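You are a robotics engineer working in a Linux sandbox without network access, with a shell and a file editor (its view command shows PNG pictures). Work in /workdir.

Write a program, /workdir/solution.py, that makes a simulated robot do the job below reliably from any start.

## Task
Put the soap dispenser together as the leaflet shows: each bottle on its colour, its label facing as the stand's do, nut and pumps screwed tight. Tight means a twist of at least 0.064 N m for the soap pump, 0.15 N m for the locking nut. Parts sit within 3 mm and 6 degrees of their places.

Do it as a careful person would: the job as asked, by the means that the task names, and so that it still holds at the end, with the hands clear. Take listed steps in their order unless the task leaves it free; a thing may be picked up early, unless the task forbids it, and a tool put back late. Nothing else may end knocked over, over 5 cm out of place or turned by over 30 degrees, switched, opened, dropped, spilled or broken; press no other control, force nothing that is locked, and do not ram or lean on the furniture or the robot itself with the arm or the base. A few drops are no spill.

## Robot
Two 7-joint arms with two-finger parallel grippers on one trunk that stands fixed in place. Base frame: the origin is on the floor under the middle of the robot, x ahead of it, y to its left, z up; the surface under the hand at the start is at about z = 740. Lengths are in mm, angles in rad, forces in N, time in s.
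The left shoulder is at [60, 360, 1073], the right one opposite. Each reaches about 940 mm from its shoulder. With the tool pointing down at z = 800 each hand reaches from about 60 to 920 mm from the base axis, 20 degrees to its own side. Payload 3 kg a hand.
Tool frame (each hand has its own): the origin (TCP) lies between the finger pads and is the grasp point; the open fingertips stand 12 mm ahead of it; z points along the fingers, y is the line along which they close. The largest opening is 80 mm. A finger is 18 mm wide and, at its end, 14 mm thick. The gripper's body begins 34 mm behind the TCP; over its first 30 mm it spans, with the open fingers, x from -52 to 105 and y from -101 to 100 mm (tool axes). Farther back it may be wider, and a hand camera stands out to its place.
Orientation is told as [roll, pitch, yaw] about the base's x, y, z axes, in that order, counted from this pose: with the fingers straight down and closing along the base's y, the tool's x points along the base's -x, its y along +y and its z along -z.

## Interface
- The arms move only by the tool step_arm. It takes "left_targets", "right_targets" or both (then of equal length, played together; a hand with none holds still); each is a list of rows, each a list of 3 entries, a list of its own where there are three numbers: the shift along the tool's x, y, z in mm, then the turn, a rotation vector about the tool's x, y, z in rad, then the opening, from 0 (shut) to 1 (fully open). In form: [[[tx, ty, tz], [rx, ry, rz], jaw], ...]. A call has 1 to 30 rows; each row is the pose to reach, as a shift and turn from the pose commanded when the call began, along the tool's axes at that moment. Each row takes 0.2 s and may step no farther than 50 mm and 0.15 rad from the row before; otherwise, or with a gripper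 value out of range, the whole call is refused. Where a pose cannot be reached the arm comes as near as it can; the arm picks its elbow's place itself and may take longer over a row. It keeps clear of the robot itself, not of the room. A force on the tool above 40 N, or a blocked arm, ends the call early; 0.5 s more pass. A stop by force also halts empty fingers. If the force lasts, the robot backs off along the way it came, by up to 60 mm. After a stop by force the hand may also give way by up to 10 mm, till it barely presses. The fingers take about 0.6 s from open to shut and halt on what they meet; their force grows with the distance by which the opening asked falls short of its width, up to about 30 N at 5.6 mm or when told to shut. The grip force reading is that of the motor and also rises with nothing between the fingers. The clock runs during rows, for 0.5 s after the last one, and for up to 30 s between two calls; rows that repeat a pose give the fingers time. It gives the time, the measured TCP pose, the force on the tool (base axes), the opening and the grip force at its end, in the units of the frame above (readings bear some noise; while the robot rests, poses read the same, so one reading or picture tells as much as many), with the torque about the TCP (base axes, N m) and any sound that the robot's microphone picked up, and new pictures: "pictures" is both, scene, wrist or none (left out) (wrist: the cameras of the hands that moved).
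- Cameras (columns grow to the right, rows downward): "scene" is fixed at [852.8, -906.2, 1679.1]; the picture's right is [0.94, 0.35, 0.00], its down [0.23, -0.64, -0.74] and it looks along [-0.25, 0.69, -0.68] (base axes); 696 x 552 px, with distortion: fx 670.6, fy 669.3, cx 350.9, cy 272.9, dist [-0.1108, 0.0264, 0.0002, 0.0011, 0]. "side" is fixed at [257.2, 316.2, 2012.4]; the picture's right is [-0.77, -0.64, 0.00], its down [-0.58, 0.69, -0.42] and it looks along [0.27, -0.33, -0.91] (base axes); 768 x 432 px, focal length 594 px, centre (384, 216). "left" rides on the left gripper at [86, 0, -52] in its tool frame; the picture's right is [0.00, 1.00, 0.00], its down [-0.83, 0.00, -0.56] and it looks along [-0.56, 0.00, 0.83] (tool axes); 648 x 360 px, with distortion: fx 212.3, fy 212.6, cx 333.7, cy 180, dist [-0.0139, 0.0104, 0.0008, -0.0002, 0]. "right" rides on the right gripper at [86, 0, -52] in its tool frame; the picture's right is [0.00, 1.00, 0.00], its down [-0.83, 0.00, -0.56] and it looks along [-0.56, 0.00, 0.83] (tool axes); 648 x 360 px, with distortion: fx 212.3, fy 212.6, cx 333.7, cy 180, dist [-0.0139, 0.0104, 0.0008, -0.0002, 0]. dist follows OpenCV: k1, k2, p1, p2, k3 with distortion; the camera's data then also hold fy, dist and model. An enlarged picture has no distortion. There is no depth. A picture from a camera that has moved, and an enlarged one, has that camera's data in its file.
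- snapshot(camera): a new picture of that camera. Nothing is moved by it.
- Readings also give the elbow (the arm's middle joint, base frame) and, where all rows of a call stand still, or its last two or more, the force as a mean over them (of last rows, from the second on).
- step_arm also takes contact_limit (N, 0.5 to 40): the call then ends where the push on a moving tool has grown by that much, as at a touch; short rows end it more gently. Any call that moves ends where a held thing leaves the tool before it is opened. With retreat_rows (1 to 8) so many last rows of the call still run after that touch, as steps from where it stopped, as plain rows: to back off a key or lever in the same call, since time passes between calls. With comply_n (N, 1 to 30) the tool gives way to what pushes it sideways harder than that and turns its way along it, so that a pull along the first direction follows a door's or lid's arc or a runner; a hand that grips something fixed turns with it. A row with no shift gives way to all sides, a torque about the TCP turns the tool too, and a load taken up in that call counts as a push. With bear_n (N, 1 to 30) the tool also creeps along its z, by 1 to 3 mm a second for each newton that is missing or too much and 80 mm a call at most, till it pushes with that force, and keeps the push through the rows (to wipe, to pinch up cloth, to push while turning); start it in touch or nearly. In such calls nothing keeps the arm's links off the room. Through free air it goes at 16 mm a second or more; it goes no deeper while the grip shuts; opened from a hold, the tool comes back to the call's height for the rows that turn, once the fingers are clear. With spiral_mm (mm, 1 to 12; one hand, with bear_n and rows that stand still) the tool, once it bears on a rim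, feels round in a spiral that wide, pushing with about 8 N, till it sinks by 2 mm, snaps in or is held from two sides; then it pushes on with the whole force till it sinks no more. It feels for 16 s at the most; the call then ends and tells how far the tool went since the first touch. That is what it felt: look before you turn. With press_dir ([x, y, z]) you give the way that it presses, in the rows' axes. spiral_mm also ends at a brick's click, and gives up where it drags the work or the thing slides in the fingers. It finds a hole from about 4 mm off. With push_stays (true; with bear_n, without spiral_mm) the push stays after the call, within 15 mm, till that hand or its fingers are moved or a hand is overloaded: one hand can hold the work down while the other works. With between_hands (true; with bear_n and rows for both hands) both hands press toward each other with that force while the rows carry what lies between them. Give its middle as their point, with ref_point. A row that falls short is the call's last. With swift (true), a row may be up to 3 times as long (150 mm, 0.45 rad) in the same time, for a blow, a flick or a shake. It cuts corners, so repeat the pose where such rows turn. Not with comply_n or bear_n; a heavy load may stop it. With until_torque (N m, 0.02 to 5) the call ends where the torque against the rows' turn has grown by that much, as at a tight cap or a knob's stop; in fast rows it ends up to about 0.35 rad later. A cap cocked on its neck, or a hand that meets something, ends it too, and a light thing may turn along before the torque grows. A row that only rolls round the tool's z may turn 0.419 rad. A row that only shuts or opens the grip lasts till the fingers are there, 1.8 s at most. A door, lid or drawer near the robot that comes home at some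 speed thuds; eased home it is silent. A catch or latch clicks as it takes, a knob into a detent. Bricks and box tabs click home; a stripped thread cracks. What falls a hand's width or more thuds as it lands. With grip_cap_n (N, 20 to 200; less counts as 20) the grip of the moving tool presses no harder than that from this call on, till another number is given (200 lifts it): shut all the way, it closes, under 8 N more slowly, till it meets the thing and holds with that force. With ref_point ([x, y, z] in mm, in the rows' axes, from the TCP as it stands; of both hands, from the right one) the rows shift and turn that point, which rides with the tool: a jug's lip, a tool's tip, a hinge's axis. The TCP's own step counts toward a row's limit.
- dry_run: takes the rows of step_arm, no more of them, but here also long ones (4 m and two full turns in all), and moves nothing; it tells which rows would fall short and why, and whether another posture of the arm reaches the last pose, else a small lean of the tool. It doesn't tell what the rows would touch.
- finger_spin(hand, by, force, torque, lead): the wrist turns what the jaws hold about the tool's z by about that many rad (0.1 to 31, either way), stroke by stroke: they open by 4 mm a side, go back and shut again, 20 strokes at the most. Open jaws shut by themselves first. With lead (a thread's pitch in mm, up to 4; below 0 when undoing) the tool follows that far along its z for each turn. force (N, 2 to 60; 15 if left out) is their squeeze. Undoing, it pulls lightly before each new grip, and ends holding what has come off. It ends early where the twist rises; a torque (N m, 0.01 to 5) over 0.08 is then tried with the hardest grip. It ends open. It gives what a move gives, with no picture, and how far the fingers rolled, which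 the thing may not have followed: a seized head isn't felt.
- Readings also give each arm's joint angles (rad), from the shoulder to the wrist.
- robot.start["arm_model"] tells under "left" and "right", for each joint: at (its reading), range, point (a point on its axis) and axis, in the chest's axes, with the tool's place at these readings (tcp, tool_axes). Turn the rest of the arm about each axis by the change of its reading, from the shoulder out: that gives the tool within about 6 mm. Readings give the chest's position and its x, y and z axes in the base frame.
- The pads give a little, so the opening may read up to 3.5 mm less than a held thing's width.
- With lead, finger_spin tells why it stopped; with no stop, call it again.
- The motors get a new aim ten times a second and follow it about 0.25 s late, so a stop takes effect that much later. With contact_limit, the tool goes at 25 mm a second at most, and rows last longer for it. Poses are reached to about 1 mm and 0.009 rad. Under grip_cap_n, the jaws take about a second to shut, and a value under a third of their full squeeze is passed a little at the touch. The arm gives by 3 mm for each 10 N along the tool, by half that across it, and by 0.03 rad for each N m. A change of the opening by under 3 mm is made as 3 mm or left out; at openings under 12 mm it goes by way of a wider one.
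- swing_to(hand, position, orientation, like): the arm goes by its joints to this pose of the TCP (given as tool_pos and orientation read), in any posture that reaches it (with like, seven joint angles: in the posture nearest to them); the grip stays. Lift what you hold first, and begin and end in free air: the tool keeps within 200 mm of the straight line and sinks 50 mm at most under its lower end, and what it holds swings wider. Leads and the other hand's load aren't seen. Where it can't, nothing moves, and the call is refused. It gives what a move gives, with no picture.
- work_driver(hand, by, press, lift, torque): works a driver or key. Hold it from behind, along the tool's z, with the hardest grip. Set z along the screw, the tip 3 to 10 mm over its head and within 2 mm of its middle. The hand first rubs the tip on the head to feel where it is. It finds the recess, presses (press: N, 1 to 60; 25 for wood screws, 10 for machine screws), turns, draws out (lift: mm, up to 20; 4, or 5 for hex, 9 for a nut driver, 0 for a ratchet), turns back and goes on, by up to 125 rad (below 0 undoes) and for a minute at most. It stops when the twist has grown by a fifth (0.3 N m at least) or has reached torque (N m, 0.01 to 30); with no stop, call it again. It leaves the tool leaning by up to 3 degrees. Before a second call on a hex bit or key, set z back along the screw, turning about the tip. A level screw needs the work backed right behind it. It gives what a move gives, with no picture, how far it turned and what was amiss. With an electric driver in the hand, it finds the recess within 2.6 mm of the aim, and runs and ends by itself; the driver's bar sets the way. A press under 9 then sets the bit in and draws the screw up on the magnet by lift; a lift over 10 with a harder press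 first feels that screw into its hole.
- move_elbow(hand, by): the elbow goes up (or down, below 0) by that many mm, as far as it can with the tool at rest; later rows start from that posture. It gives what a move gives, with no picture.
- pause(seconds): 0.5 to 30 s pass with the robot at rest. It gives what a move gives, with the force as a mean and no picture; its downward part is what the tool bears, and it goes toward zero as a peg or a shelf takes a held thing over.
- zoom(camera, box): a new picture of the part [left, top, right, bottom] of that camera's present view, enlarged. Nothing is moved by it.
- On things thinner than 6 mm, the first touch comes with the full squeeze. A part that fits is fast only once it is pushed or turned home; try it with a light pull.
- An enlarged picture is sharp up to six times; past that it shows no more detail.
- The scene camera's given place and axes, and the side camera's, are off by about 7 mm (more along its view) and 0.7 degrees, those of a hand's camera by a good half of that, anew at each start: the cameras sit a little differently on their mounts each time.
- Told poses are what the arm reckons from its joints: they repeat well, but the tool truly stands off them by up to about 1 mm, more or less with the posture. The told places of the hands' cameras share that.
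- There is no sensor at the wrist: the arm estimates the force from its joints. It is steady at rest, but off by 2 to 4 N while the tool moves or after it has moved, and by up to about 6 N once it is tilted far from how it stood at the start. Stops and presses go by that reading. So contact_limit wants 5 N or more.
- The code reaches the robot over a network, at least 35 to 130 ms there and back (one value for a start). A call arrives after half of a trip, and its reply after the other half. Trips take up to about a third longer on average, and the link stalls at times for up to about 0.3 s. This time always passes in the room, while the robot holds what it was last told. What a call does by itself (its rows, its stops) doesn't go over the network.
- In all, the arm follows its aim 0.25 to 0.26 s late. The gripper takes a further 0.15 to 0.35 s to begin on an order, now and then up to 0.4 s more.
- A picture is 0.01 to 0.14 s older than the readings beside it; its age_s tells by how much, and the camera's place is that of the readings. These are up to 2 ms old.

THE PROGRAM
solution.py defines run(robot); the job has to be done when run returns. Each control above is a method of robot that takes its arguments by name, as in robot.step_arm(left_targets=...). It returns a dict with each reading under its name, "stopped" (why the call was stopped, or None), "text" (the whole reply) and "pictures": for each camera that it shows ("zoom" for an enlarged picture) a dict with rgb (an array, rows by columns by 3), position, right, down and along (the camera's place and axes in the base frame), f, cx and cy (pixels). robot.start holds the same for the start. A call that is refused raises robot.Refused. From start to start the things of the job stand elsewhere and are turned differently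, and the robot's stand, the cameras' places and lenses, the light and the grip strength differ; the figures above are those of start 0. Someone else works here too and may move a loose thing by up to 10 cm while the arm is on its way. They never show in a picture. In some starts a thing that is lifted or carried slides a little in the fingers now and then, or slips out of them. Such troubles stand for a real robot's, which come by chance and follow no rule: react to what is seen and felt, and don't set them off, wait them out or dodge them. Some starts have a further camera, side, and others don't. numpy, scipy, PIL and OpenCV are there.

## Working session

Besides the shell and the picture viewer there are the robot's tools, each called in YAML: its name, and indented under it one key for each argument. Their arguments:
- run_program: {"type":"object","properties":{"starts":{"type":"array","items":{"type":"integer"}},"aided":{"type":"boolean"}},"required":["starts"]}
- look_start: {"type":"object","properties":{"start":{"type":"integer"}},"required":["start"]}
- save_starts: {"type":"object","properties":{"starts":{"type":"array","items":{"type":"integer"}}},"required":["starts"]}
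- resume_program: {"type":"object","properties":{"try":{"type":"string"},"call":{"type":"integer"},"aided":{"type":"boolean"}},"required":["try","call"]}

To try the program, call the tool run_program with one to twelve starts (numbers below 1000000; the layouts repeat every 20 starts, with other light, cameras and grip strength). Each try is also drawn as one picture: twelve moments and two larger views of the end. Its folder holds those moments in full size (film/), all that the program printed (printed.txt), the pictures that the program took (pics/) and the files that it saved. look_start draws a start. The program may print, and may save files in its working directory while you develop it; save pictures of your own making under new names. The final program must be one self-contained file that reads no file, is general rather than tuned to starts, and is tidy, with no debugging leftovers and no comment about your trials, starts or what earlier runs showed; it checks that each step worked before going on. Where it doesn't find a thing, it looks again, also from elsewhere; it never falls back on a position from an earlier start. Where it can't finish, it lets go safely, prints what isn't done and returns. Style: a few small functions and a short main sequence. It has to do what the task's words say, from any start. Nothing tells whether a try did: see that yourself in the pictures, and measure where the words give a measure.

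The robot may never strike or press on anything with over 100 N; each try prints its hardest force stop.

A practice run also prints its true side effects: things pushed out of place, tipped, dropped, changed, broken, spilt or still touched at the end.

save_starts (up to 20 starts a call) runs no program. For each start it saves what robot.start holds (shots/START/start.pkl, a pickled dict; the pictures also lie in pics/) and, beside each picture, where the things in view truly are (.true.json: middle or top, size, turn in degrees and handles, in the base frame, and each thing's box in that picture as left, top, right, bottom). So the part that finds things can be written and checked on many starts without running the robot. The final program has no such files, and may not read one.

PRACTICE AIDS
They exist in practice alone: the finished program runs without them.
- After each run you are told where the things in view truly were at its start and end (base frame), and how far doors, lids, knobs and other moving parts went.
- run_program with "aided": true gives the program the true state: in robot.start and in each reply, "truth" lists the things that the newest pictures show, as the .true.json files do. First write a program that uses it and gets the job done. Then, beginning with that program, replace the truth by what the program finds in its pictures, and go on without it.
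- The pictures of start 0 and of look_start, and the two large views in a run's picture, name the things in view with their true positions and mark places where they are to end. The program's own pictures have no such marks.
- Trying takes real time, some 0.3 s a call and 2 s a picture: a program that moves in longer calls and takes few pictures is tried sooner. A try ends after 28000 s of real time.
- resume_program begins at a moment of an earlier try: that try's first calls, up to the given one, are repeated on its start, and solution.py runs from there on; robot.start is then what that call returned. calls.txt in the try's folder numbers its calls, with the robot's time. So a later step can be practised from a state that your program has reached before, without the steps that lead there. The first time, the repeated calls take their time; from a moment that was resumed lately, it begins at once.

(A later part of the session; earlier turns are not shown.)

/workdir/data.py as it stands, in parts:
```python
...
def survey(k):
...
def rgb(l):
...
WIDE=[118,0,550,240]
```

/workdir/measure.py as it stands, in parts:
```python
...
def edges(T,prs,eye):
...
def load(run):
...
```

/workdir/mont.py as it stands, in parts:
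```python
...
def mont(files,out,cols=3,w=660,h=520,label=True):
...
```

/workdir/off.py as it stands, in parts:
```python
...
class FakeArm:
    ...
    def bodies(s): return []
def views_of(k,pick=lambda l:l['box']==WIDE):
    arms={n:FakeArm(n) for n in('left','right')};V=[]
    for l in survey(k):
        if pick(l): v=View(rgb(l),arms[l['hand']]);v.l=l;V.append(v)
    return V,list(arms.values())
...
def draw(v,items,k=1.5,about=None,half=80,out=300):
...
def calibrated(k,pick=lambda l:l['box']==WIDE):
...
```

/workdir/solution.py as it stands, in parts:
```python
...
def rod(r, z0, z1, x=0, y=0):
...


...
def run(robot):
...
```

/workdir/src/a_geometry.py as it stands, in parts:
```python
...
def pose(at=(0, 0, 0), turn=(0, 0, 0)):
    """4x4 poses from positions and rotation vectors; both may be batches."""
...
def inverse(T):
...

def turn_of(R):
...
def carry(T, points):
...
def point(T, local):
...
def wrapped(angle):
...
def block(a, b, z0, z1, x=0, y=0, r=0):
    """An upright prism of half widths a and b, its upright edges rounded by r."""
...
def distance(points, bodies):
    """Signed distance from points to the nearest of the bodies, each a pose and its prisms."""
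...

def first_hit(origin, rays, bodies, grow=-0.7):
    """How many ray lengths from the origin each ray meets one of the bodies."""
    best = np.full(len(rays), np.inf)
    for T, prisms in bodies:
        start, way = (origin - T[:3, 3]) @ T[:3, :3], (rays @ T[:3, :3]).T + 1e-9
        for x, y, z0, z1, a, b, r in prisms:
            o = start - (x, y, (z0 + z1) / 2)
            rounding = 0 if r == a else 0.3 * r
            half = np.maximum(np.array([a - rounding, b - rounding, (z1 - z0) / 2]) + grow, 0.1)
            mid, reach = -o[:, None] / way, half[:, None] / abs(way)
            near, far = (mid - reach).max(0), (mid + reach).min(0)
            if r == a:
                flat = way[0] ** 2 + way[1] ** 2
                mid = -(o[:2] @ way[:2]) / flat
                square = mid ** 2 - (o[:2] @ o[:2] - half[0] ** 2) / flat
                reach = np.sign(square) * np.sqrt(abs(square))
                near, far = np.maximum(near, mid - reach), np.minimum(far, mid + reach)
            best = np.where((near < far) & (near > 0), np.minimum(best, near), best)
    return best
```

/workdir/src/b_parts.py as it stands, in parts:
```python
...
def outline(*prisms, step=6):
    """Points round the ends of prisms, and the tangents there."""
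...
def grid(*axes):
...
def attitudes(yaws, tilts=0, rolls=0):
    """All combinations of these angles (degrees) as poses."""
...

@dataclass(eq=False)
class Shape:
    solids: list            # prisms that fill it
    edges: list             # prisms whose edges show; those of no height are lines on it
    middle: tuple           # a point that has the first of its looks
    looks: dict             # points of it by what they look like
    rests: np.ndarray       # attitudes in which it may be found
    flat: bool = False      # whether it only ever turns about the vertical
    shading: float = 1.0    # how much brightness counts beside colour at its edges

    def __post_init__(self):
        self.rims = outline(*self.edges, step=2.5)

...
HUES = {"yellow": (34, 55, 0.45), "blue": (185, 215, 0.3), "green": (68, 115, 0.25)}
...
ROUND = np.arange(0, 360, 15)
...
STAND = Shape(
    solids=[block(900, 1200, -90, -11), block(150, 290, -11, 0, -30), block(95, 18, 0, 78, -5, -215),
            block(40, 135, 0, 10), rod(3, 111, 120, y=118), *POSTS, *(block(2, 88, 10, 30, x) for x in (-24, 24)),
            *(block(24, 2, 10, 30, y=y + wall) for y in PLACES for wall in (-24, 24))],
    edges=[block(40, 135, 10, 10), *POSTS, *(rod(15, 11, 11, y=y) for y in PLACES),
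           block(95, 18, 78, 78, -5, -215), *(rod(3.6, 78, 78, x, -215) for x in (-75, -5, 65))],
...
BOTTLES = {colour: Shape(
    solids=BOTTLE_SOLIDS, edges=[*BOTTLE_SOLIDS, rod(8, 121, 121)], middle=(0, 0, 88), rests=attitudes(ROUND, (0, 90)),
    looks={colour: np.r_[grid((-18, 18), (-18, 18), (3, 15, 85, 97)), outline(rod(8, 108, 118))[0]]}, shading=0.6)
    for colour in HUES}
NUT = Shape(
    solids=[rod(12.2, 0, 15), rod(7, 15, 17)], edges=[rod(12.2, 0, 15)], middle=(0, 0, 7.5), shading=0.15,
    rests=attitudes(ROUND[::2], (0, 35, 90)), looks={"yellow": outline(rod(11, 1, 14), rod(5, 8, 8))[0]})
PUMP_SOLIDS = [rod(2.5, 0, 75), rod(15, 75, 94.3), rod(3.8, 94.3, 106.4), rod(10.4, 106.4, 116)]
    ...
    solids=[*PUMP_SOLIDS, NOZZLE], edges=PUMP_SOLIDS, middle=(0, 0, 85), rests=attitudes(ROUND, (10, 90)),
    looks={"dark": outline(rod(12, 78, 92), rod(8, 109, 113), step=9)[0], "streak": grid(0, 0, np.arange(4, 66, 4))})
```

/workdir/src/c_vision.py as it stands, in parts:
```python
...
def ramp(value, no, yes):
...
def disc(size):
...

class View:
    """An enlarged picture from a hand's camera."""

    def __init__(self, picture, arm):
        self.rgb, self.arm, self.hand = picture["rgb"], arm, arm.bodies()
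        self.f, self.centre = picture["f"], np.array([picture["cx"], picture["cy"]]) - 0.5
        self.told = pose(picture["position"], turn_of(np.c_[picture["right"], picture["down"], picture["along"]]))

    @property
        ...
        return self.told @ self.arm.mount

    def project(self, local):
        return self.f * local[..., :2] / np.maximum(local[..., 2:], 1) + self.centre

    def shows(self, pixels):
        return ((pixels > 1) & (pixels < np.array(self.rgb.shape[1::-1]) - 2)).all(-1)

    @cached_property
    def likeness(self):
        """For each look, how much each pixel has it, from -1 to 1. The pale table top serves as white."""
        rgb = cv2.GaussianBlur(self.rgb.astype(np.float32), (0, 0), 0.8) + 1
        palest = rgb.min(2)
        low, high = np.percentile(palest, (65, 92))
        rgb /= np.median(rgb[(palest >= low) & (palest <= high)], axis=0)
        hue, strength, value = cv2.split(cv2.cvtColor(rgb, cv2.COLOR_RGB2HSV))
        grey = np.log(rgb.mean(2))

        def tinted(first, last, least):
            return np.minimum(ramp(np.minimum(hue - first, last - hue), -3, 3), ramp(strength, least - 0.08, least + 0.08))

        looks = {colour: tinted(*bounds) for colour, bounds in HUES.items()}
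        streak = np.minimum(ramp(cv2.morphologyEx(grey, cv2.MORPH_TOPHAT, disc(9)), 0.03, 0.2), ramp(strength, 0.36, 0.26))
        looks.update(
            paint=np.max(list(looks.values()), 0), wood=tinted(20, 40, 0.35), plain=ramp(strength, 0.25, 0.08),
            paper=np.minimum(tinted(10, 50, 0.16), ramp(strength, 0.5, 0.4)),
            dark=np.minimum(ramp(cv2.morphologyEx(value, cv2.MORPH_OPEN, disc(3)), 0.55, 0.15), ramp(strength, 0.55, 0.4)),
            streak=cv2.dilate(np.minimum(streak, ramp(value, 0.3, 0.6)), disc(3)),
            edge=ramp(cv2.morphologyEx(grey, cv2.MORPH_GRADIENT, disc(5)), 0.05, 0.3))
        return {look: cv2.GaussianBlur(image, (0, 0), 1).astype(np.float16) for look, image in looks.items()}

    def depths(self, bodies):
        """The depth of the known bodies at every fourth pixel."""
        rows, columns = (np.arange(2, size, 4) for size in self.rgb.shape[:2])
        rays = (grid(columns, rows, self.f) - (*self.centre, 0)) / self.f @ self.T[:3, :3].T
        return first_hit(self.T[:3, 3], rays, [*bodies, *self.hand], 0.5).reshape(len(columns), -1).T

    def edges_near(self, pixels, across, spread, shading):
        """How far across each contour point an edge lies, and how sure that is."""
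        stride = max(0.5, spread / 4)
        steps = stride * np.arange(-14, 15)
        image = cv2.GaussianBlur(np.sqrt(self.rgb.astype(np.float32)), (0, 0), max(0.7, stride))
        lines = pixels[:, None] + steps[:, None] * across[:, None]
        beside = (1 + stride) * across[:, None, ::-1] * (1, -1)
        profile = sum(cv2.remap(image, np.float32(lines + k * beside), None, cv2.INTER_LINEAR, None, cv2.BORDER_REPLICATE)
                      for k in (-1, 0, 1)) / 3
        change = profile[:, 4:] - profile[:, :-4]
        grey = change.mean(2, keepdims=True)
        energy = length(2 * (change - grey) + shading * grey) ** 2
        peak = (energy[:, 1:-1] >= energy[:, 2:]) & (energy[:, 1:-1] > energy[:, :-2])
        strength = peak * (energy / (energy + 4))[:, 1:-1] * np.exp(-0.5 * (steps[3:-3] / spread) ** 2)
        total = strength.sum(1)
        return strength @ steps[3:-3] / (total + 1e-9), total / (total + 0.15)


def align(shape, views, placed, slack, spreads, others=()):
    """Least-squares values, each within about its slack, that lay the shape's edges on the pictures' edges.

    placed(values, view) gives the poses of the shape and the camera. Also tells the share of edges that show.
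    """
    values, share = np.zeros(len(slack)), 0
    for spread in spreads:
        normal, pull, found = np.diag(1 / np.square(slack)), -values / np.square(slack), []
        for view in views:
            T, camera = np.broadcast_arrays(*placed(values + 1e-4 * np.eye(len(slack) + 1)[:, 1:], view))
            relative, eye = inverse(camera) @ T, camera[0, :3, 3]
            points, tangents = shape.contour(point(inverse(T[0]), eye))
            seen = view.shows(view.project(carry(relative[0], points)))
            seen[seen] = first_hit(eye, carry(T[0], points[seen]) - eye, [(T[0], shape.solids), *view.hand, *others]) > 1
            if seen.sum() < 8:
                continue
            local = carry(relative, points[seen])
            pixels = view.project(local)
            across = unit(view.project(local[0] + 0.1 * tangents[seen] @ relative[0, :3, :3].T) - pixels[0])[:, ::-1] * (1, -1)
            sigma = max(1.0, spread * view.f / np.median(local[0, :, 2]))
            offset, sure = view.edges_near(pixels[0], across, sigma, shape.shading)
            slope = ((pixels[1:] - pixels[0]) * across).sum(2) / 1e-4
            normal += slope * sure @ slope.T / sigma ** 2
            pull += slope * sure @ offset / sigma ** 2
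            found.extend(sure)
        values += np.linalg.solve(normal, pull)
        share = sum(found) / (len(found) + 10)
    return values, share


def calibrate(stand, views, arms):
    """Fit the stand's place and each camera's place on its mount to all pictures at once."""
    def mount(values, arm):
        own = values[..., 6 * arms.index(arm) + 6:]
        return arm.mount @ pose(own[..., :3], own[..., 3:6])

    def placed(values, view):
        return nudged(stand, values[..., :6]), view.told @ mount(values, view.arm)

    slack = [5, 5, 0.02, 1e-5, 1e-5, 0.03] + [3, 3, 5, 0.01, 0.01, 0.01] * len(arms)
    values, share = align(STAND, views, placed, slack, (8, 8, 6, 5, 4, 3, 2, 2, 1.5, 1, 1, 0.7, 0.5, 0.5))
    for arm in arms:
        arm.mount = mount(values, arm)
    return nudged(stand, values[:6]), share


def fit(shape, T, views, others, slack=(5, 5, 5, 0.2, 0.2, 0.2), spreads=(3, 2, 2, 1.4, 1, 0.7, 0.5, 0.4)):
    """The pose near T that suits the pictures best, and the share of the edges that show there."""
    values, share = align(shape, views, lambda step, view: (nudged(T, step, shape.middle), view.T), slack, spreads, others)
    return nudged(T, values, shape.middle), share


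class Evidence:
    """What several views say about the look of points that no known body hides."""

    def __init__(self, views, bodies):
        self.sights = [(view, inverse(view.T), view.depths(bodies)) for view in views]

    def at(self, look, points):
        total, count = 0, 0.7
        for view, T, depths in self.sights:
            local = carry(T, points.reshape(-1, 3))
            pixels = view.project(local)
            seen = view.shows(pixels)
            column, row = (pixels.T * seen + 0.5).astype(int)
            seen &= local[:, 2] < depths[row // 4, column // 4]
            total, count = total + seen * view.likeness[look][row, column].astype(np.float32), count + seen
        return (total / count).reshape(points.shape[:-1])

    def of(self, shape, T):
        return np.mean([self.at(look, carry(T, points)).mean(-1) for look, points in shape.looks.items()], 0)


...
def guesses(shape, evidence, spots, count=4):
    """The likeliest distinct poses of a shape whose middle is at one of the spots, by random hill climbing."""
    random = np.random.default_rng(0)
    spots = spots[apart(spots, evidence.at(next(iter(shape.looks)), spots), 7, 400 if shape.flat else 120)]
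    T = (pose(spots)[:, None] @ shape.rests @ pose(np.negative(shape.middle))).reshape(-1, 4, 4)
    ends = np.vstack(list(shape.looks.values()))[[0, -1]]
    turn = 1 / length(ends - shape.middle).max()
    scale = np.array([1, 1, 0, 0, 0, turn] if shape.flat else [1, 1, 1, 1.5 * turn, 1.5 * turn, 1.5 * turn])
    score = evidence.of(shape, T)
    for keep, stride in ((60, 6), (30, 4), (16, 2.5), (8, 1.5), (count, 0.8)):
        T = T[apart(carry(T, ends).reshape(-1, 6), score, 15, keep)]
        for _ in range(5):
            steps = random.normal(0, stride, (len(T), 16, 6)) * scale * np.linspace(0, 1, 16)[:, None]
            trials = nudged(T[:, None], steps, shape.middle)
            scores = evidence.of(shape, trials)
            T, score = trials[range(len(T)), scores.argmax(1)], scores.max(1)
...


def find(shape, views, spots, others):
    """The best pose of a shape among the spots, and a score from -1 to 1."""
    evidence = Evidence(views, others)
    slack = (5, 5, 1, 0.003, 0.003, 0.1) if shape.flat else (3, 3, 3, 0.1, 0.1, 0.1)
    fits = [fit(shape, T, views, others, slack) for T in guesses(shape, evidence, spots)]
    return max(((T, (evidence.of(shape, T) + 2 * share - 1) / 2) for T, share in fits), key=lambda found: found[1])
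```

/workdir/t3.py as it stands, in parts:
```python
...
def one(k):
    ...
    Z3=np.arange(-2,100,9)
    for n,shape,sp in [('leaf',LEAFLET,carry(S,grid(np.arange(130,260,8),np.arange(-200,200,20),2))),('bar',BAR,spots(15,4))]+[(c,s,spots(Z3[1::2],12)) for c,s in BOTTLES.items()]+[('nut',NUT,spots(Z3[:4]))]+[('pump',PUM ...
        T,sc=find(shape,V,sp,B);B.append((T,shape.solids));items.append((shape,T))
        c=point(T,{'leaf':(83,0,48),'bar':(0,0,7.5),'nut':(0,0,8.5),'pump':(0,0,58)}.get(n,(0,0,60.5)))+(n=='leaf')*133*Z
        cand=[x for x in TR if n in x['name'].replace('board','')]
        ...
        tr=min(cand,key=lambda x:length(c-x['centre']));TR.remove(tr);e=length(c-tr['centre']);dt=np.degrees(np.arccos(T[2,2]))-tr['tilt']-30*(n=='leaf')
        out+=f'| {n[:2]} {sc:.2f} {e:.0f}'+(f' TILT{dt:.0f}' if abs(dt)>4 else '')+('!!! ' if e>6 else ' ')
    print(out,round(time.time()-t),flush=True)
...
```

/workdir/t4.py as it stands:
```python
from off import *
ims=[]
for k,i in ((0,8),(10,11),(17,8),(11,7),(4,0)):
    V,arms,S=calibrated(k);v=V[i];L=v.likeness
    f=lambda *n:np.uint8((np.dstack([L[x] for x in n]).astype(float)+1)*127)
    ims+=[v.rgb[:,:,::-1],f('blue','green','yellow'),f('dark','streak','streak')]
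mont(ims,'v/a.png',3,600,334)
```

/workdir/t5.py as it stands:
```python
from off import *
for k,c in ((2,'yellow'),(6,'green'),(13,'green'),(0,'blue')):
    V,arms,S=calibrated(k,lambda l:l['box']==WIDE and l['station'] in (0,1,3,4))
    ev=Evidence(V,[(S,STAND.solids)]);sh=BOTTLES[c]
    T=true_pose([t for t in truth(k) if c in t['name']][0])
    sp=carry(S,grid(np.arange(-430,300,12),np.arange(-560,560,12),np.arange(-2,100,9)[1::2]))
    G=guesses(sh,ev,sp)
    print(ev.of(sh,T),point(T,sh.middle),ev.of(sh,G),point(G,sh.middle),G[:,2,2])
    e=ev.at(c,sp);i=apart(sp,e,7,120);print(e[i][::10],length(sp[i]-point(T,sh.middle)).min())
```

```bash
cd /workdir && python3 - <<'E'
s=open('src/c_vision.py').read()
s=s.replace('''        self.sights = [(view''','''        self.bodies = bodies
        self.sights = [(view''')
s=s.replace('''        total, count = 0, 0.7
        for view, T, depths in self.sights:
            local = carry(T, points.reshape(-1, 3))''','''        total, count, listed = 0, 0, points.reshape(-1, 3)
        for view, T, depths in self.sights:
            local = carry(T, listed)''')
s=s.replace('''        return (total / count).reshape(points.shape[:-1])''','''        total[count == 0] = -3 * (distance(listed[count == 0], self.bodies) < 0)
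        return (total / (count + 1.5)).reshape(points.shape[:-1])''')
s=s.replace('''        """The depth of the known bodies at every fourth pixel."""''','''        """The depth of the known bodies at every fourth pixel; what lies beyond them all is left out."""''')
s=s.replace('''        return first_hit(self.T[:3, 3], rays, [*bodies, *self.hand], 0.5).reshape(len(columns), -1).T''','''        depths = first_hit(self.T[:3, 3], rays, [*bodies, *self.hand], 0.5).reshape(len(columns), -1).T
        return np.nan_to_num(depths, posinf=0) if bodies else depths''')
s=s.replace('''            dark=np.minimum(ramp(cv2.morphologyEx(value, cv2.MORPH_OPEN, disc(3)), 0.55, 0.15), ramp(strength, 0.55, 0.4)),''','''            dark=np.minimum(ramp(blot(grey), 0, 0.45), ramp(strength, 0.55, 0.4)),''')
s=s.replace('''class View:''','''def blot(grey):
    """How much darker a patch is than what lies round it on all sides."""
    grey = cv2.morphologyEx(np.minimum(grey, -0.4), cv2.MORPH_OPEN, disc(5))
    lines = np.ones((1, 61)), np.ones((61, 1)), np.eye(43), np.eye(43)[::-1]
    return np.sort([cv2.morphologyEx(grey, cv2.MORPH_CLOSE, np.uint8(line)) for line in lines], 0)[:2].mean(0) - grey


class View:''')
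open('src/c_vision.py','w').write(s)
s=open('src/b_parts.py').read()
s=s.replace("block(900, 1200, -90, -11)","block(400, 640, -90, -11, -55)")
open('src/b_parts.py','w').write(s)
E
sed -i 's/out+=f.{(S-true_stand(k))\[:2,3\].round()} {sc} .//' t3.py; python3 t3.py; python3 t4.py
```

```text
0 [-0.4  0. ] | le 0.37 3 | ba 0.57 1 | ye 0.43 1 | bl 0.36 1 | gr 0.05 59 TILT126!!! | nu 0.13 2 TILT7 | pu 0.57 3 | pu 0.52 4 | pu 0.39 3 | ghost 0.09 29
1 [ 0.2 -0. ] | le 0.37 3 | ba 0.59 1 | ye -0.03 43 TILT79!!! | bl 0.43 1 | gr -0.02 40 TILT8!!! | nu -0.12 410 TILT162!!! | pu 0.58 4 | pu 0.32 4 | pu 0.30 10!!! | ghost -0.13 29
3 [ 0.4 -0.6] | le 0.48 2 | ba 0.59 1 | ye 0.46 1 | bl 0.46 1 | gr -0.02 46 TILT88!!! | nu -0.39 350 TILT8!!! | pu 0.63 3 | pu 0.62 3 | pu 0.61 5 | ghost 0.05 28
2 [0.4 0.3] | le 0.43 3 | ba 0.60 1 | ye -0.05 41 TILT83!!! | bl 0.40 1 | gr 0.02 3 TILT12 | nu 0.09 212 TILT90!!! | pu 0.61 4 | pu 0.55 4 | pu 0.54 4 | ghost 0.09 29
5 [-0.3 -0.1] | le 0.51 3 | ba 0.67 1 | ye 0.32 1 | bl 0.46 1 | gr 0.42 1 | nu 0.05 2 TILT103 | pu 0.59 5 | pu 0.52 3 | pu 0.53 4 | ghost 0.08 28
4 [-0.6 -0.9] | le 0.53 4 | ba 0.60 1 | ye -0.02 35 TILT78!!! | bl 0.50 1 | gr -0.01 54 TILT96!!! | nu 0.10 536 TILT77!!! | pu 0.62 6 | pu 0.56 5 | pu 0.55 5 | ghost 0.16 28
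6 [-0.3  0. ] | le 0.34 5 | ba 0.59 1 | ye 0.41 1 | bl 0.34 0 | gr -0.08 52 TILT60!!! | nu 0.23 1 TILT22 | pu 0.62 4 | pu 0.54 4 | pu 0.33 3 | ghost 0.11 27
7 [0.5 0. ] | le 0.50 3 | ba 0.57 1 | ye 0.46 2 | bl 0.26 2 | gr 0.37 1 | nu -0.26 180 TILT58!!! | pu 0.57 4 | pu 0.44 4 | pu 0.34 3 | ghost -0.01 28
8 [ 0.7 -0.2] | le 0.47 2 | ba 0.65 1 | ye 0.36 0 | bl 0.47 1 | gr 0.43 1 | nu -0.27 333 TILT50!!! | pu 0.64 3 | pu 0.39 5 | pu 0.38 4 | ghost 0.09 29
9 [ 0.5 -0.6] | le 0.41 3 | ba 0.59 0 | ye 0.43 2 | bl -0.05 36 TILT62!!! | gr 0.47 2 | nu -0.00 326 TILT-81!!! | pu 0.58 4 | pu 0.56 4 | pu 0.56 4 | ghost 0.20 29
10 [-0.4 -0.3] | le 0.49 3 | ba 0.63 1 | ye 0.36 1 | bl 0.41 1 | gr -0.09 36 TILT62!!! | nu 0.11 2 TILT29 | pu 0.52 4 | pu 0.52 4 | pu 0.41 3 | ghost 0.10 29
11 [0.6 0.2] | le 0.35 2 | ba 0.59 1 | ye 0.42 2 | bl 0.30 2 | gr 0.04 58 TILT107!!! | nu -0.11 2 | pu 0.57 3 | pu 0.57 5 | pu 0.53 3 | ghost 0.04 29
12 [ 0.3 -0.1] | le 0.39 2 | ba 0.60 0 | ye -0.04 34 TILT75!!! | bl -0.09 41 TILT73!!! | gr 0.43 0 | nu 0.05 512 TILT101!!! | pu 0.63 4 | pu 0.55 3 | pu 0.52 4 | ghost 0.07 24
13 [0.3 0.2] | le 0.47 3 | ba 0.60 1 | ye 0.39 2 | bl 0.47 2 | gr -0.12 54 TILT77!!! | nu 0.05 2 TILT88 | pu 0.65 5 | pu 0.62 5 | pu 0.46 4 | ghost 0.10 23
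15 [0.4 0.3] | le 0.33 2 | ba 0.61 1 | ye 0.04 54 TILT100!!! | bl 0.11 57 TILT114!!! | gr 0.37 2 | nu -0.05 585 TILT-26!!! | pu 0.59 4 | pu 0.54 4 | pu 0.45 3 | ghost 0.18 27
14 [0.5 0.5] | le 0.46 3 | ba 0.60 1 | ye -0.04 36 TILT57!!! | bl -0.08 55 TILT128!!! | gr -0.12 36 TILT92!!! | nu -0.04 341 TILT88!!! | pu 0.63 5 | pu 0.51 3 | pu 0.46 3 | ghost 0.09 29
16 [-0.1  0.6] | le 0.49 3 | ba 0.57 1 | ye 0.36 1 | bl 0.43 1 | gr -0.10 40 TILT78!!! | nu -0.03 491 TILT12!!! | pu 0.60 3 | pu 0.60 5 | pu 0.47 4 | ghost -0.03 30
17 [ 0.9 -1.5] | le 0.31 7!!! | ba 0.38 1 | ye -0.09 39 TILT72!!! | bl -0.14 45 TILT78!!! | gr -0.04 39 TILT94!!! | nu -0.01 300 TILT95!!! | pu 0.47 6!!! | pu 0.45 3 | pu 0.36 5 | ghost -0.02 30
18 [-0.1  0.8] | le 0.38 2 | ba 0.56 1 | ye -0.11 44 TILT73!!! | bl -0.13 40 TILT79!!! | gr 0.34 2 | nu 0.07 333 TILT86!!! | pu 0.38 5 | pu 0.45 3 | pu 0.35 4 | ghost 0.05 30
19 [ 1.  -0.2] | le 0.50 2 | ba 0.58 1 | ye 0.39 1 | bl -0.09 36 TILT74!!! | gr 0.43 1 | nu -0.29 369 TILT-70!!! | pu 0.60 5 | pu 0.60 3 | pu 0.49 4 | ghost 0.11 32
```

```bash
cd /workdir && sed -i "s/(0,'blue')/(14,'blue')/" t5.py && python3 t5.py
```

```text
0.5045293019457999 [647.  180.  838.5] [0.46 0.44 0.43 0.41] [[657.12 174.92 791.46]
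 [658.65 179.26 794.05]
 [655.77 173.05 796.09]
 [657.63 184.49 779.84]] [ 0.01  0.02  0.06 -0.07]
[0.82 0.8  0.77 0.68 0.61 0.59 0.52 0.47 0.36 0.31 0.23 0.14] 10.563783600931828
0.39898159790547183 [753.  211.  838.5] [0.44 0.42 0.41 0.4 ] [[759.81 215.72 801.09]
 [747.03 204.02 827.87]
 [744.68 205.42 821.03]
 [761.13 208.1  839.43]] [ 0.52 -0.32 -0.42 -0.29]
[0.77 0.76 0.69 0.59 0.56 0.46 0.4  0.33 0.25 0.17 0.15 0.13] 9.975837104260119
0.3777690007348134 [753.  300.  838.5] [0.43 0.42 0.42 0.41] [[764.37 304.   783.6 ]
 [764.12 310.35 778.43]
 [764.46 304.79 802.85]
 [763.2  306.08 782.45]] [0.32 0.25 0.24 0.18]
[0.77 0.73 0.73 0.68 0.63 0.57 0.45 0.39 0.36 0.29 0.23 0.2 ] 9.463854592061226
0.5407045682271322 [555.  232.  838.5] [0.39 0.39 0.39 0.38] [[558.69 239.04 814.57]
 [559.96 235.7  811.72]
 [561.44 237.43 825.52]
 [562.24 218.68 828.28]] [ 0.25  0.27  0.14 -0.46]
[0.8  0.8  0.78 0.73 0.58 0.53 0.46 0.35 0.25 0.11 0.   0.  ] 10.269658800684974
```

```bash
cd /workdir && python3 - <<'E'
s=open('src/b_parts.py').read()
s=s.replace('''middle=(0, 0, 88), rests=attitudes(ROUND, (0, 90)),
    looks={colour: np.r_[grid((-18, 18), (-18, 18), (3, 15, 85, 97)), outline(rod(8, 108, 118))[0]]}, shading=0.6)''','''middle=(0, 0, 50), rests=attitudes(ROUND, (0, 90)),
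    looks={colour: np.r_[grid((-17, 17), (-17, 17), np.arange(5, 96, 15)), grid((-5, 5), (-5, 5), (10, 90, 116))]}, shading=0.6)''')
s=s.replace('''rests=attitudes(ROUND[::2], (0, 35, 90)), looks={"yellow": outline(rod(11, 1, 14), rod(5, 8, 8))[0]})''','''rests=np.r_[attitudes(0), attitudes(ROUND[:12:2], 90)], looks={"yellow": outline(rod(9, 3, 12))[0]})''')
open('src/b_parts.py','w').write(s)
s=open('src/c_vision.py').read()
s=s.replace('''(3, 3, 3, 0.1, 0.1, 0.1)
    fits = [fit(shape, T, views, others, slack) for T in guesses(shape, evidence, spots)]''','''(3, 3, 3, 0.3, 0.3, 0.3)
    starts = guesses(shape, evidence, spots)
    if shape is NUT:
        starts = pose(point(starts[0], NUT.middle)) @ NUT.rests @ pose(np.negative(NUT.middle))
    fits = [fit(shape, T, views, others, slack) for T in starts]''')
open('src/c_vision.py','w').write(s)
E
sed -i 's/spots(Z3\[1::2\],12)/spots([10,21,39,50],10)/' t3.py; python3 t3.py | cut -d'|' -f1,4-7; python3 -c "
import cProfile,pstats,t3
cProfile.run('t3.one(17)','/tmp/p');pstats.Stats('/tmp/p').sort_stats('tottime').print_stats(8)" | tail -14
```

```text
0 [-0.4  0. ] | ye 0.48 1 | bl 0.40 1 | gr 0.36 1 | nu -0.14 351 TILT57!!! 
1 [ 0.2 -0. ] | ye 0.52 2 | bl 0.47 1 | gr 0.15 4 | nu -0.12 386 TILT131!!! 
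2 [0.4 0.3] | ye 0.51 2 | bl 0.28 1 | gr 0.50 1 | nu 0.52 1 TILT5 
3 [ 0.4 -0.6] | ye 0.43 1 | bl 0.48 1 | gr 0.35 1 | nu -0.22 351 TILT65!!! 
5 [-0.3 -0.1] | ye 0.23 1 | bl 0.44 1 | gr 0.39 1 | nu -0.20 324 TILT65!!! 
4 [-0.6 -0.9] | ye 0.47 1 | bl 0.47 1 | gr 0.34 1 | nu -0.19 344 TILT65!!! 
6 [-0.3  0. ] | ye 0.45 1 | bl 0.36 0 | gr 0.34 1 | nu -0.13 254 TILT97!!! 
7 [0.5 0. ] | ye 0.47 2 | bl 0.27 2 | gr 0.35 1 | nu -0.21 180 TILT7!!! 
8 [ 0.7 -0.2] | ye 0.32 1 | bl 0.49 1 | gr 0.43 1 | nu -0.17 333 TILT128!!! 
9 [ 0.5 -0.6] | ye 0.34 3 | bl 0.47 1 | gr 0.44 2 | nu -0.19 345 TILT-30!!! 
10 [-0.4 -0.3] | ye 0.50 1 | bl 0.42 1 | gr 0.33 1 | nu 0.31 7 TILT-28!!! 
11 [0.6 0.2] | ye 0.40 2 | bl 0.27 2 | gr 0.31 1 | nu -0.19 321 TILT62!!! 
12 [ 0.3 -0.1] | ye 0.51 0 | bl 0.51 1 | gr 0.44 1 | nu -0.22 325 TILT7!!! 
13 [0.3 0.2] | ye 0.37 1 | bl 0.50 2 | gr 0.48 2 | nu -0.18 264 TILT60!!! 
14 [0.5 0.5] | ye 0.41 1 | bl 0.42 1 | gr 0.32 2 | nu -0.20 232 TILT62!!! 
15 [0.4 0.3] | ye 0.38 2 | bl 0.38 2 | gr 0.37 2 | nu -0.18 392 TILT31!!! 
16 [-0.1  0.6] | ye 0.40 1 | bl 0.45 1 | gr 0.41 1 | nu -0.04 502 TILT62!!! 
17 [ 0.9 -1.5] | ye 0.13 3 | bl 0.19 2 | gr 0.28 2 | nu 0.21 4 TILT5 
18 [-0.1  0.8] | ye 0.48 1 | bl 0.38 1 | gr 0.33 2 | nu -0.19 263 TILT63!!! 
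19 [ 1.  -0.2] | ye 0.34 1 | bl 0.45 1 | gr 0.43 1 | nu -0.18 370 TILT46!!! 
   Ordered by: internal time
   List reduced from 391 to 8 due to restriction <8>

   ncalls  tottime  percall  cumtime  percall filename:lineno(function)
   231282    7.019    0.000    7.019    0.000 {method 'reduce' of 'numpy.ufunc' objects}
     2945    3.861    0.001    8.648    0.003 src/a_geometry.py:87(first_hit)
     2400    3.827    0.002    3.827    0.002 {GaussianBlur}
      545    2.763    0.005    9.380    0.017 src/c_vision.py:145(at)
     2312    1.789    0.001    7.729    0.003 src/c_vision.py:68(edges_near)
    11274    1.788    0.000    1.788    0.000 src/c_vision.py:32(project)
    12422    1.694    0.000    1.776    0.000 src/a_geometry.py:38(carry)
       66    1.338    0.020    2.376    0.036 src/c_vision.py:161(apart)
```

```bash
cd /workdir && python3 - <<'E'
s=open('src/a_geometry.py').read()
s=s[:s.index('def first_hit')]+'''def first_hit(origin, rays, bodies, grow=-0.7):
    """How many ray lengths from the origin each ray meets one of the bodies."""
    best = np.full(len(rays), np.inf, np.float32)
    for T, prisms in bodies:
        x, y, z0, z1, a, b, r = np.float32(prisms).T[..., None]
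        ox, oy, oz = np.float32((origin - T[:3, 3]) @ T[:3, :3])
        dx, dy, dz = np.float32(T[:3, :3].T @ rays.T + 1e-7)
        near, far, inset = 0, np.inf, 0.3 * r * (r < a) - grow
        for start, way, half in ((x - ox, dx, a - inset), (y - oy, dy, b - inset), ((z0 + z1) / 2 - oz, dz, (z1 - z0) / 2 + grow)):
            middle, reach = start / way, half / abs(way)
            near, far = np.maximum(near, middle - reach), np.minimum(far, middle + reach)
        flat = dx ** 2 + dy ** 2
        middle = ((x - ox) * dx + (y - oy) * dy) / flat
        square = (np.where(r < a, a + b, r + grow) ** 2 - ((x - ox) * dy - (y - oy) * dx) ** 2 / flat) / flat
        reach = np.sqrt(np.maximum(square, 0))
        near, far = np.maximum(near, middle - reach), np.minimum(far, middle + reach)
        best = np.minimum(best, np.where((near < far) & (near > 0), near, np.inf).min(0))
    return best
'''
open('src/a_geometry.py','w').write(s)
s=open('src/b_parts.py').read()
s=s.replace("np.arange(4, 66, 4)","np.arange(64, 0, -4)")
open('src/b_parts.py','w').write(s)
s=open('src/c_vision.py').read()
s=s.replace('''        return ((pixels > 1) & (pixels < np.array(self.rgb.shape[1::-1]) - 2)).all(-1)''','''        inside = (pixels > 1) & (pixels < np.array(self.rgb.shape[1::-1]) - 2)
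        return inside[..., 0] & inside[..., 1]''')
s=s.replace('''        image = cv2.GaussianBlur(np.sqrt(self.rgb.astype(np.float32)), (0, 0), max(0.7, stride))
        lines = pixels[:, None] + steps[:, None] * across[:, None]''','''        (left, top), (right, bottom) = np.maximum(0, [pixels.min(0) - 18 * stride, pixels.max(0) + 18 * stride]).astype(int)
        image = cv2.GaussianBlur(np.sqrt(np.float32(self.rgb[top:bottom, left:right])), (0, 0), max(0.7, stride))
        lines = pixels[:, None] - (left, top) + steps[:, None] * across[:, None]''')
s=s.replace("score, 15, keep","score, 22, keep")
s=s[:s.index('    starts = guesses(')]+'''
    def rated(T):
        T, share = fit(shape, T, views, others, slack)
        return (evidence.of(shape, T) + 2 * share - 1) / 2, T

    score, T = max(map(rated, guesses(shape, evidence, spots)), key=lambda found: found[0])
    if shape is NUT:
        rests = pose(point(T, NUT.middle)) @ NUT.rests @ pose(np.negative(NUT.middle))
        score, T = max(map(rated, rests), key=lambda found: found[0])
    return T, score
'''
open('src/c_vision.py','w').write(s)
E
python3 t3.py | cut -d'|' -f1,7-12
cat > t6.py <<'E'
from off import *
k=17
V,arms=views_of(k,lambda l:l['box']==WIDE and l['station'] in (0,1,3,4))
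ev=Evidence(V[:1],[]);S=guesses(STAND,ev,grid(np.arange(400,950,4),np.arange(-400,400,4),762),2)[0];print(S[:3,3],turn_of(S))
S,sh=calibrate(S,V,arms);print(sh,*[np.r_[a.mount[:3,3],turn_of(a.mount)*57.3] for a in arms])
S,sh=calibrate(S,V,arms);print(sh,*[np.r_[a.mount[:3,3],turn_of(a.mount)*57.3] for a in arms])
E
python3 t6.py
```

```text
0 [-0.4  0. ] | nu 0.46 1 | pu 0.57 3 | pu 0.52 4 | pu 0.39 3 | ghost 0.05 20
1 [ 0.3 -0. ] | nu 0.50 2 | pu 0.58 4 | pu 0.32 4 | pu 0.48 4 | ghost -0.12 22
3 [ 0.4 -0.6] | nu 0.51 2 TILT6 | pu 0.63 3 | pu 0.63 3 | pu 0.60 5 | ghost 0.07 21
2 [0.4 0.3] | nu 0.52 1 TILT5 | pu 0.61 4 | pu 0.55 4 | pu 0.54 4 | ghost -0.01 22
4 [-0.6 -0.9] | nu 0.41 1 TILT4 | pu 0.62 6 | pu 0.56 5 | pu 0.55 5 | ghost 0.11 21
5 [-0.3 -0.1] | nu 0.13 572 TILT87!!! | pu 0.59 5 | pu 0.54 4 | pu 0.52 3 | ghost 0.03 21
7 [0.5 0. ] | nu 0.30 1 TILT6 | pu 0.57 4 | pu 0.43 4 | pu 0.34 4 | ghost 0.10 18
6 [-0.3  0. ] | nu 0.36 7 TILT-33!!! | pu 0.62 4 | pu 0.54 4 | pu 0.32 3 | ghost 0.09 19
9 [ 0.5 -0.6] | nu 0.14 325 TILT8!!! | pu 0.58 4 | pu 0.56 4 | pu 0.56 4 | ghost 0.25 17
8 [ 0.7 -0.2] | nu 0.17 2 TILT12 | pu 0.64 3 | pu 0.39 5 | pu 0.38 4 | ghost 0.10 19
10 [-0.4 -0.3] | nu 0.31 1 TILT86 | pu 0.52 4 | pu 0.51 4 | pu 0.41 3 | ghost 0.07 17
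11 [0.6 0.2] | nu 0.12 2 TILT91 | pu 0.57 3 | pu 0.57 5 | pu 0.53 3 | ghost 0.01 18
12 [ 0.3 -0.1] | nu 0.30 1 TILT5 | pu 0.63 4 | pu 0.55 3 | pu 0.52 4 | ghost 0.09 18
13 [0.3 0.2] | nu 0.10 448 TILT91!!! | pu 0.64 5 | pu 0.62 5 | pu 0.46 4 | ghost 0.08 17
14 [0.5 0.5] | nu 0.27 3 TILT4 | pu 0.63 5 | pu 0.51 3 | pu 0.47 3 | ghost 0.00 15
15 [0.4 0.3] | nu 0.41 2 | pu 0.59 4 | pu 0.55 4 | pu 0.34 7!!! | ghost 0.08 16
16 [-0.1  0.6] | nu 0.09 446 TILT93!!! | pu 0.60 3 | pu 0.59 5 | pu 0.47 4 | ghost 0.08 18
17 [ 0.9 -1.5] | nu 0.21 4 TILT5 | pu 0.50 6!!! | pu 0.45 3 | pu 0.36 5 | ghost 0.05 20
18 [-0.1  0.8] | nu 0.24 2 TILT83 | pu 0.38 3 | pu 0.38 5 | pu 0.34 4 | ghost 0.03 22
19 [ 1.  -0.2] | nu 0.14 501!!! | pu 0.61 3 | pu 0.60 5 | pu 0.49 4 | ghost 0.22 20
[661.84   0.6  751.  ] [ 0.  0. -0.]
0.6398910016926104 [13.96 -9.43  5.91 -0.49 -1.13  0.47] [-0.41 -3.93 -2.42  0.08  0.    0.08]
0.7431901757829164 [ 8.17 -5.34 -6.72  0.21  0.16  0.35] [-2.05 -3.07 -2.25  0.17  0.31 -0.23]
```

```bash
cd /workdir && python3 - <<'E'
s=open('src/b_parts.py').read()
s=s.replace('''@dataclass(eq=False)
class Shape:''','''@dataclass
class Mark:
    """What tells apart the attitudes in which a part has the same outline."""
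    points: np.ndarray
    around: np.ndarray
    paler: float            # the logarithm of how much paler than their surroundings the points are
    turns: np.ndarray


@dataclass(eq=False)
class Shape:''')
s=s.replace('''
    def __post_init__''','''    mark: Mark = None

    def __post_init__''')
s=s.replace('''(10, 90, 116))]}, shading=0.6)''','''(10, 90, 116))]}, shading=0.6,
    mark=Mark(grid(-21, (-12, -4, 4, 12), np.arange(32, 76, 8)), grid(-21, (-12, -4, 4, 12), (8, 16, 88, 94)), 0.8,
              attitudes(ROUND[::6])))''')
s=s.replace('''looks={"yellow": outline(rod(9, 3, 12))[0]})''','''looks={"brass": outline(rod(9, 3, 12))[0]},
    mark=Mark(outline(rod(1.5, 0, 0))[0], outline(rod(6, 0, 0), step=3)[0], -0.25, np.array([pose(), pose(15 * Z, np.pi * X)])))''')
s=s.replace('''np.arange(64, 0, -4))})''','''np.arange(64, 0, -4))},
    mark=Mark(grid((-20, -17, -14), (-1, 1), (110, 112)), grid((-22, -18), (-9, 9), (111, 115)), -1.0,
              attitudes(np.arange(0, 360, 10))))''')
open('src/b_parts.py','w').write(s)
s=open('src/c_vision.py').read()
s=s.replace('''            paper=np''','''            brass=cv2.morphologyEx(tinted(33, 55, 0.35), cv2.MORPH_CLOSE, disc(7)),
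            paper=np''')
s=s.replace('''view.depths(bodies)) for view in views]''','''view.depths(bodies)) for view in views if view.wide]''')
s=s.replace('''    def __init__(self, picture, arm):
        self.rgb, self.arm, self.hand = picture["rgb"], arm, arm.bodies()''','''    def __init__(self, picture, arm, wide):
        self.rgb, self.arm, self.hand, self.wide = picture["rgb"], arm, arm.bodies(), wide''')
s=s.replace('''    @cached_property
    def likeness''','''    def sees(self, points, bodies):
        eye = self.T[:3, 3]
        seen = self.shows(self.project(carry(inverse(self.T), points)))
        if seen.any():
            seen[seen] = first_hit(eye, points[seen] - eye, [*bodies, *self.hand]) > 1
        return seen

    def colours(self, points, bodies):
        pixels = self.project(carry(inverse(self.T), points[self.sees(points, bodies)]))
        return self.rgb[tuple(np.round(pixels).astype(int).T[::-1])].astype(float)

    @cached_property
    def likeness''')
s=s.replace('''            seen = view.shows(view.project(carry(relative[0], points)))
            seen[seen] = first_hit(eye, carry(T[0], points[seen]) - eye, [(T[0], shape.solids), *view.hand, *others]) > 1
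''','''            seen = view.sees(carry(view.T @ relative[0], points), [(view.T @ relative[0], shape.solids), *others])
''')
s=s.replace('''edges that show there."""
''','''edges that show there."""
    views = [view for view in views if view.sees(carry(T, shape.rims[0]), []).any()]
''')
s=s.replace('''class Evidence:''','''def orient(shape, T, views, others):
    """Of the poses with the same outline, the one whose mark shows best, and by how much it beats the next."""
    mark, sign = shape.mark, np.sign(shape.mark.paler)
    bodies, scores = [(T, shape.edges[:4]), *others], []
    views = [view for view in views if view.sees(carry(T, shape.rims[0]), []).any()]
    for turned in T @ mark.turns:
        votes = []
        for view in views:
            samples = [view.colours(carry(turned, points), bodies) for points in (mark.points, mark.around)]
            if len(samples[0]) > 0.4 * len(mark.points) and len(samples[1]) > 2:
                inner, outer = (np.log(sign * (sign * rgb).min(1) + 8).mean() for rgb in samples)
                votes.append(ramp(inner - outer, 0, mark.paler))
        scores.append(sum(votes) / (len(votes) + 0.5))
    return T @ mark.turns[np.argmax(scores)], np.diff(np.sort(scores))[-1]


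class Evidence:''')
s=s.replace("(8, 8, 6, 5, 4, 3, 2, 2, 1.5, 1, 1, 0.7, 0.5, 0.5)","np.geomspace(12, 0.4, 24)")
open('src/c_vision.py','w').write(s)
s=open('t3.py').read()
s=s.replace("lambda l:l['box']==WIDE and l['station'] in (0,1,3,4)","SURVEY").replace("calibrate(S,V,arms)","calibrate(S,[v for v in V if v.wide],arms)")
s=s.replace("T,sc=find(shape,V,sp,B);","T,sc=find(shape,V,sp,B);T,sure=orient(shape,T,V,B) if shape.mark else (T,0);")
s=s.replace("'pump':(0,0,58)","'pump':(-3.5,0,58)").replace("{sc:.2f} {e:.0f}'","{sc:.2f} {e:.0f} s{sure:.1f}'")
s=s.replace("+('!!! ' if e>6","+(f' YAW{np.degrees(wrapped(turn_of(T)[2]-np.radians(tr['yaw']+90))):.0f}' if n in HUES and tr['tilt']<9 else '')+('!!! ' if e>6")
open('t3.py','w').write(s)
s=open('off.py').read()
s=s.replace("View(rgb(l),arms[l['hand']])","View(rgb(l),arms[l['hand']],l['box']==WIDE)")
s+="SURVEY=lambda l:l['box'][2]-l['box'][0] in(432,216) and l['station'] in (0,1,3,4,5)\n"
open('off.py','w').write(s)
E
python3 t3.py | cut -d'|' -f1,4-12 | sed 's/0\././g; s/ | /|/g'
```

```text
1 [ .3 -. ]|ye .50 2 s.5 YAW1|bl .42 1 s.7|gr .10 3 s.4|nu .60 1 s.2|pu .56 0 s.0|pu .32 4 s.2|pu .46 5 s.1|ghost -.17 29
0 [-.3 -.1]|ye .44 1 s1.1 YAW-1|bl .35 1 s.3|gr .32 2 s.9 YAW2|nu .56 1 s.1 TILT177|pu .56 0 s.1|pu .50 4 s.1|pu .37 1 s.0|ghost .03 31
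2 [.5 .1]|ye .49 2 s.7 YAW1|bl .24 1 s.5|gr .45 2 s.1 YAW-90|nu .64 1 s.5 TILT4|pu .61 1 s.2|pu .53 1 s.1|pu .53 1 s.1|ghost -.01 28
3 [ .5 -.5]|ye .40 1 s1.1 YAW-0|bl .41 1 s1.4 YAW-1|gr .30 1 s1.4 YAW-1|nu .60 1 s.1|pu .61 5 s.3|pu .60 6 s.6|pu .59 5 s.2|ghost -.06 29
4 [-.4 -.8]|ye .39 1 s1.4 YAW2|bl .44 1 s.7 YAW0|gr .28 1 s.5 YAW-1|nu .54 2 s.9 TILT4|pu .61 3 s.0|pu .54 2 s.1|pu .50 2 s.2|ghost -.04 24
5 [-.2 -.1]|ye .18 1 s.4|bl .39 2 s1.1 YAW-1|gr .34 1 s1.5 YAW1|nu .61 1 s.0|pu .57 2 s.1|pu .51 1 s.0|pu .50 2 s.1|ghost -.03 25
6 [-.2 -. ]|ye .42 2 s1.2 YAW1|bl .35 1 s.3|gr .31 2 s.7 YAW-0|nu .35 5 s.3 TILT-31|pu .59 1 s.0|pu .50 4 s.0|pu .31 2 s.0|ghost .02 31
7 [.5 .1]|ye .43 2 s1.0 YAW0|bl .24 2 s.9 YAW-3|gr .31 1 s1.0 YAW2|nu .45 1 s.7|pu .57 1 s.1|pu .42 5 s.3|pu .33 1 s.3|ghost -.08 31
8 [ .7 -.2]|ye .28 1 s1.1 YAW1|bl .45 1 s.1 YAW-179|gr .40 1 s.8 YAW1|nu .40 1 s.4 TILT7|pu .64 1 s.0|pu .39 1 s.0|pu .37 1 s.0|ghost -.00 26
9 [ .5 -.6]|ye .29 2 s1.0|bl .41 2 s.1 YAW-2|gr .33 1 s1.4 YAW0|nu .47 1 s.9|pu .58 4 s.1|pu .52 1 s.1|pu .52 1 s.2|ghost .13 28
10 [-.2 -.3]|ye .46 2 s.2 YAW-1|bl .37 1 s.8 YAW-1|gr .28 0 s.4 YAW-0|nu .33 2 s.0 TILT74|pu .51 1 s.0|pu .42 2 s.1|pu .40 2 s.0|ghost -.09 33
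11 [.8 .3]|ye .36 2 s1.0 YAW0|bl .24 2 s.3|gr .26 2 s.3 YAW0|nu .41 1 s.9|pu .58 2 s.1|pu .53 4 s.0|pu .53 1 s.2|ghost .02 35
12 [ .4 -.2]|ye .48 1 s.8 YAW1|bl .48 2 s.6 YAW0|gr .40 1 s.4 YAW0|nu .46 1 s.9|pu .61 1 s.1|pu .56 1 s.0|pu .51 5 s.3|ghost -.09 28
13 [.2 .3]|ye .32 1 s.2|bl .45 2 s.2 YAW-1|gr .41 2 s.6 YAW4|nu .66 1 s.2|pu .62 1 s.2|pu .58 1 s.1|pu .44 1 s.2|ghost -.00 29
14 [.6 .4]|ye .33 2 s1.5 YAW-0|bl .37 2 s.6 YAW0|gr .28 2 s.1 YAW-1|nu .54 2 s.2|pu .61 2 s.2|pu .48 1 s.1|pu .44 2 s.0|ghost -.07 30
15 [.5 .3]|ye .33 2 s.9 YAW-3|bl .36 2 s.4 YAW-1|gr .33 2 s.3|nu .49 1 s.4|pu .57 1 s.0|pu .52 1 s.1|pu .41 6 s.1!!!|ghost .08 25
16 [-.1  .6]|ye .40 2 s.9|bl .40 1 s.8 YAW0|gr .34 1 s.0 YAW1|nu .57 1 s.8|pu .59 5 s.1|pu .54 2 s.1|pu .44 0 s.0|ghost -.04 33
17 [-.4 -.5]|ye .36 1 s1.0 YAW-1|bl .37 2 s.7 YAW-0|gr .36 2 s.7 YAW-1|nu .53 1 s.2|pu .61 1 s.1|pu .55 2 s.2|pu .43 1 s.1|ghost -.16 31
18 [-.1  .7]|ye .45 2 s1.6 YAW0|bl .36 1 s.9 YAW-1|gr .29 2 s.9 YAW0|nu .53 1 s.2|pu .37 1 s.0|pu .37 2 s.0|pu .33 1 s.1|ghost -.10 22
19 [ 1.2 -.3]|ye .27 1 s1.0|bl .37 1 s1.0 YAW-1|gr .37 1 s1.4 YAW0|nu .43 2 s.8|pu .61 2 s.0|pu .57 2 s.0|pu .49 2 s.1|ghost .08 23
```

```bash
cd /workdir && cat >> off.py <<'E'
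def shapes(): return [STAND,LEAFLET,BAR,*BOTTLES.values(),NUT,PUMP,PUMP,PUMP]
def scene(k):
    V,arms,S=calibrated(k,SURVEY);return V,list(zip(shapes(),pickle.load(open('found.pkl','rb'))[k]))
def strip(V,items,i,half,n=8,out=230):
    sh,T=items[i];c=point(T,sh.middle)
    ims=[draw(v,[items[i]],about=c,half=half,out=out) for v in V if not v.wide and v.sees(c[None],[(t,s.solids) for s,t in items[:2]])[0]]
    ims=[x for x in ims if x is not None][-n:]
    return ims+[ims[0]*0]*(n-len(ims))
E
python3 - <<'E'
from off import *
ims=[]
PUMP.edges=PUMP.solids;PUMP.__post_init__()
for k,i,h in((6,6,25),(10,6,25),(3,7,45),(3,8,45),(2,5,80),(8,4,80)):
    V,it=scene(k);ims+=strip(V,it,i,h)
mont(ims,'v/a.png',8,230,230)
E
```

```text
(no output)
```

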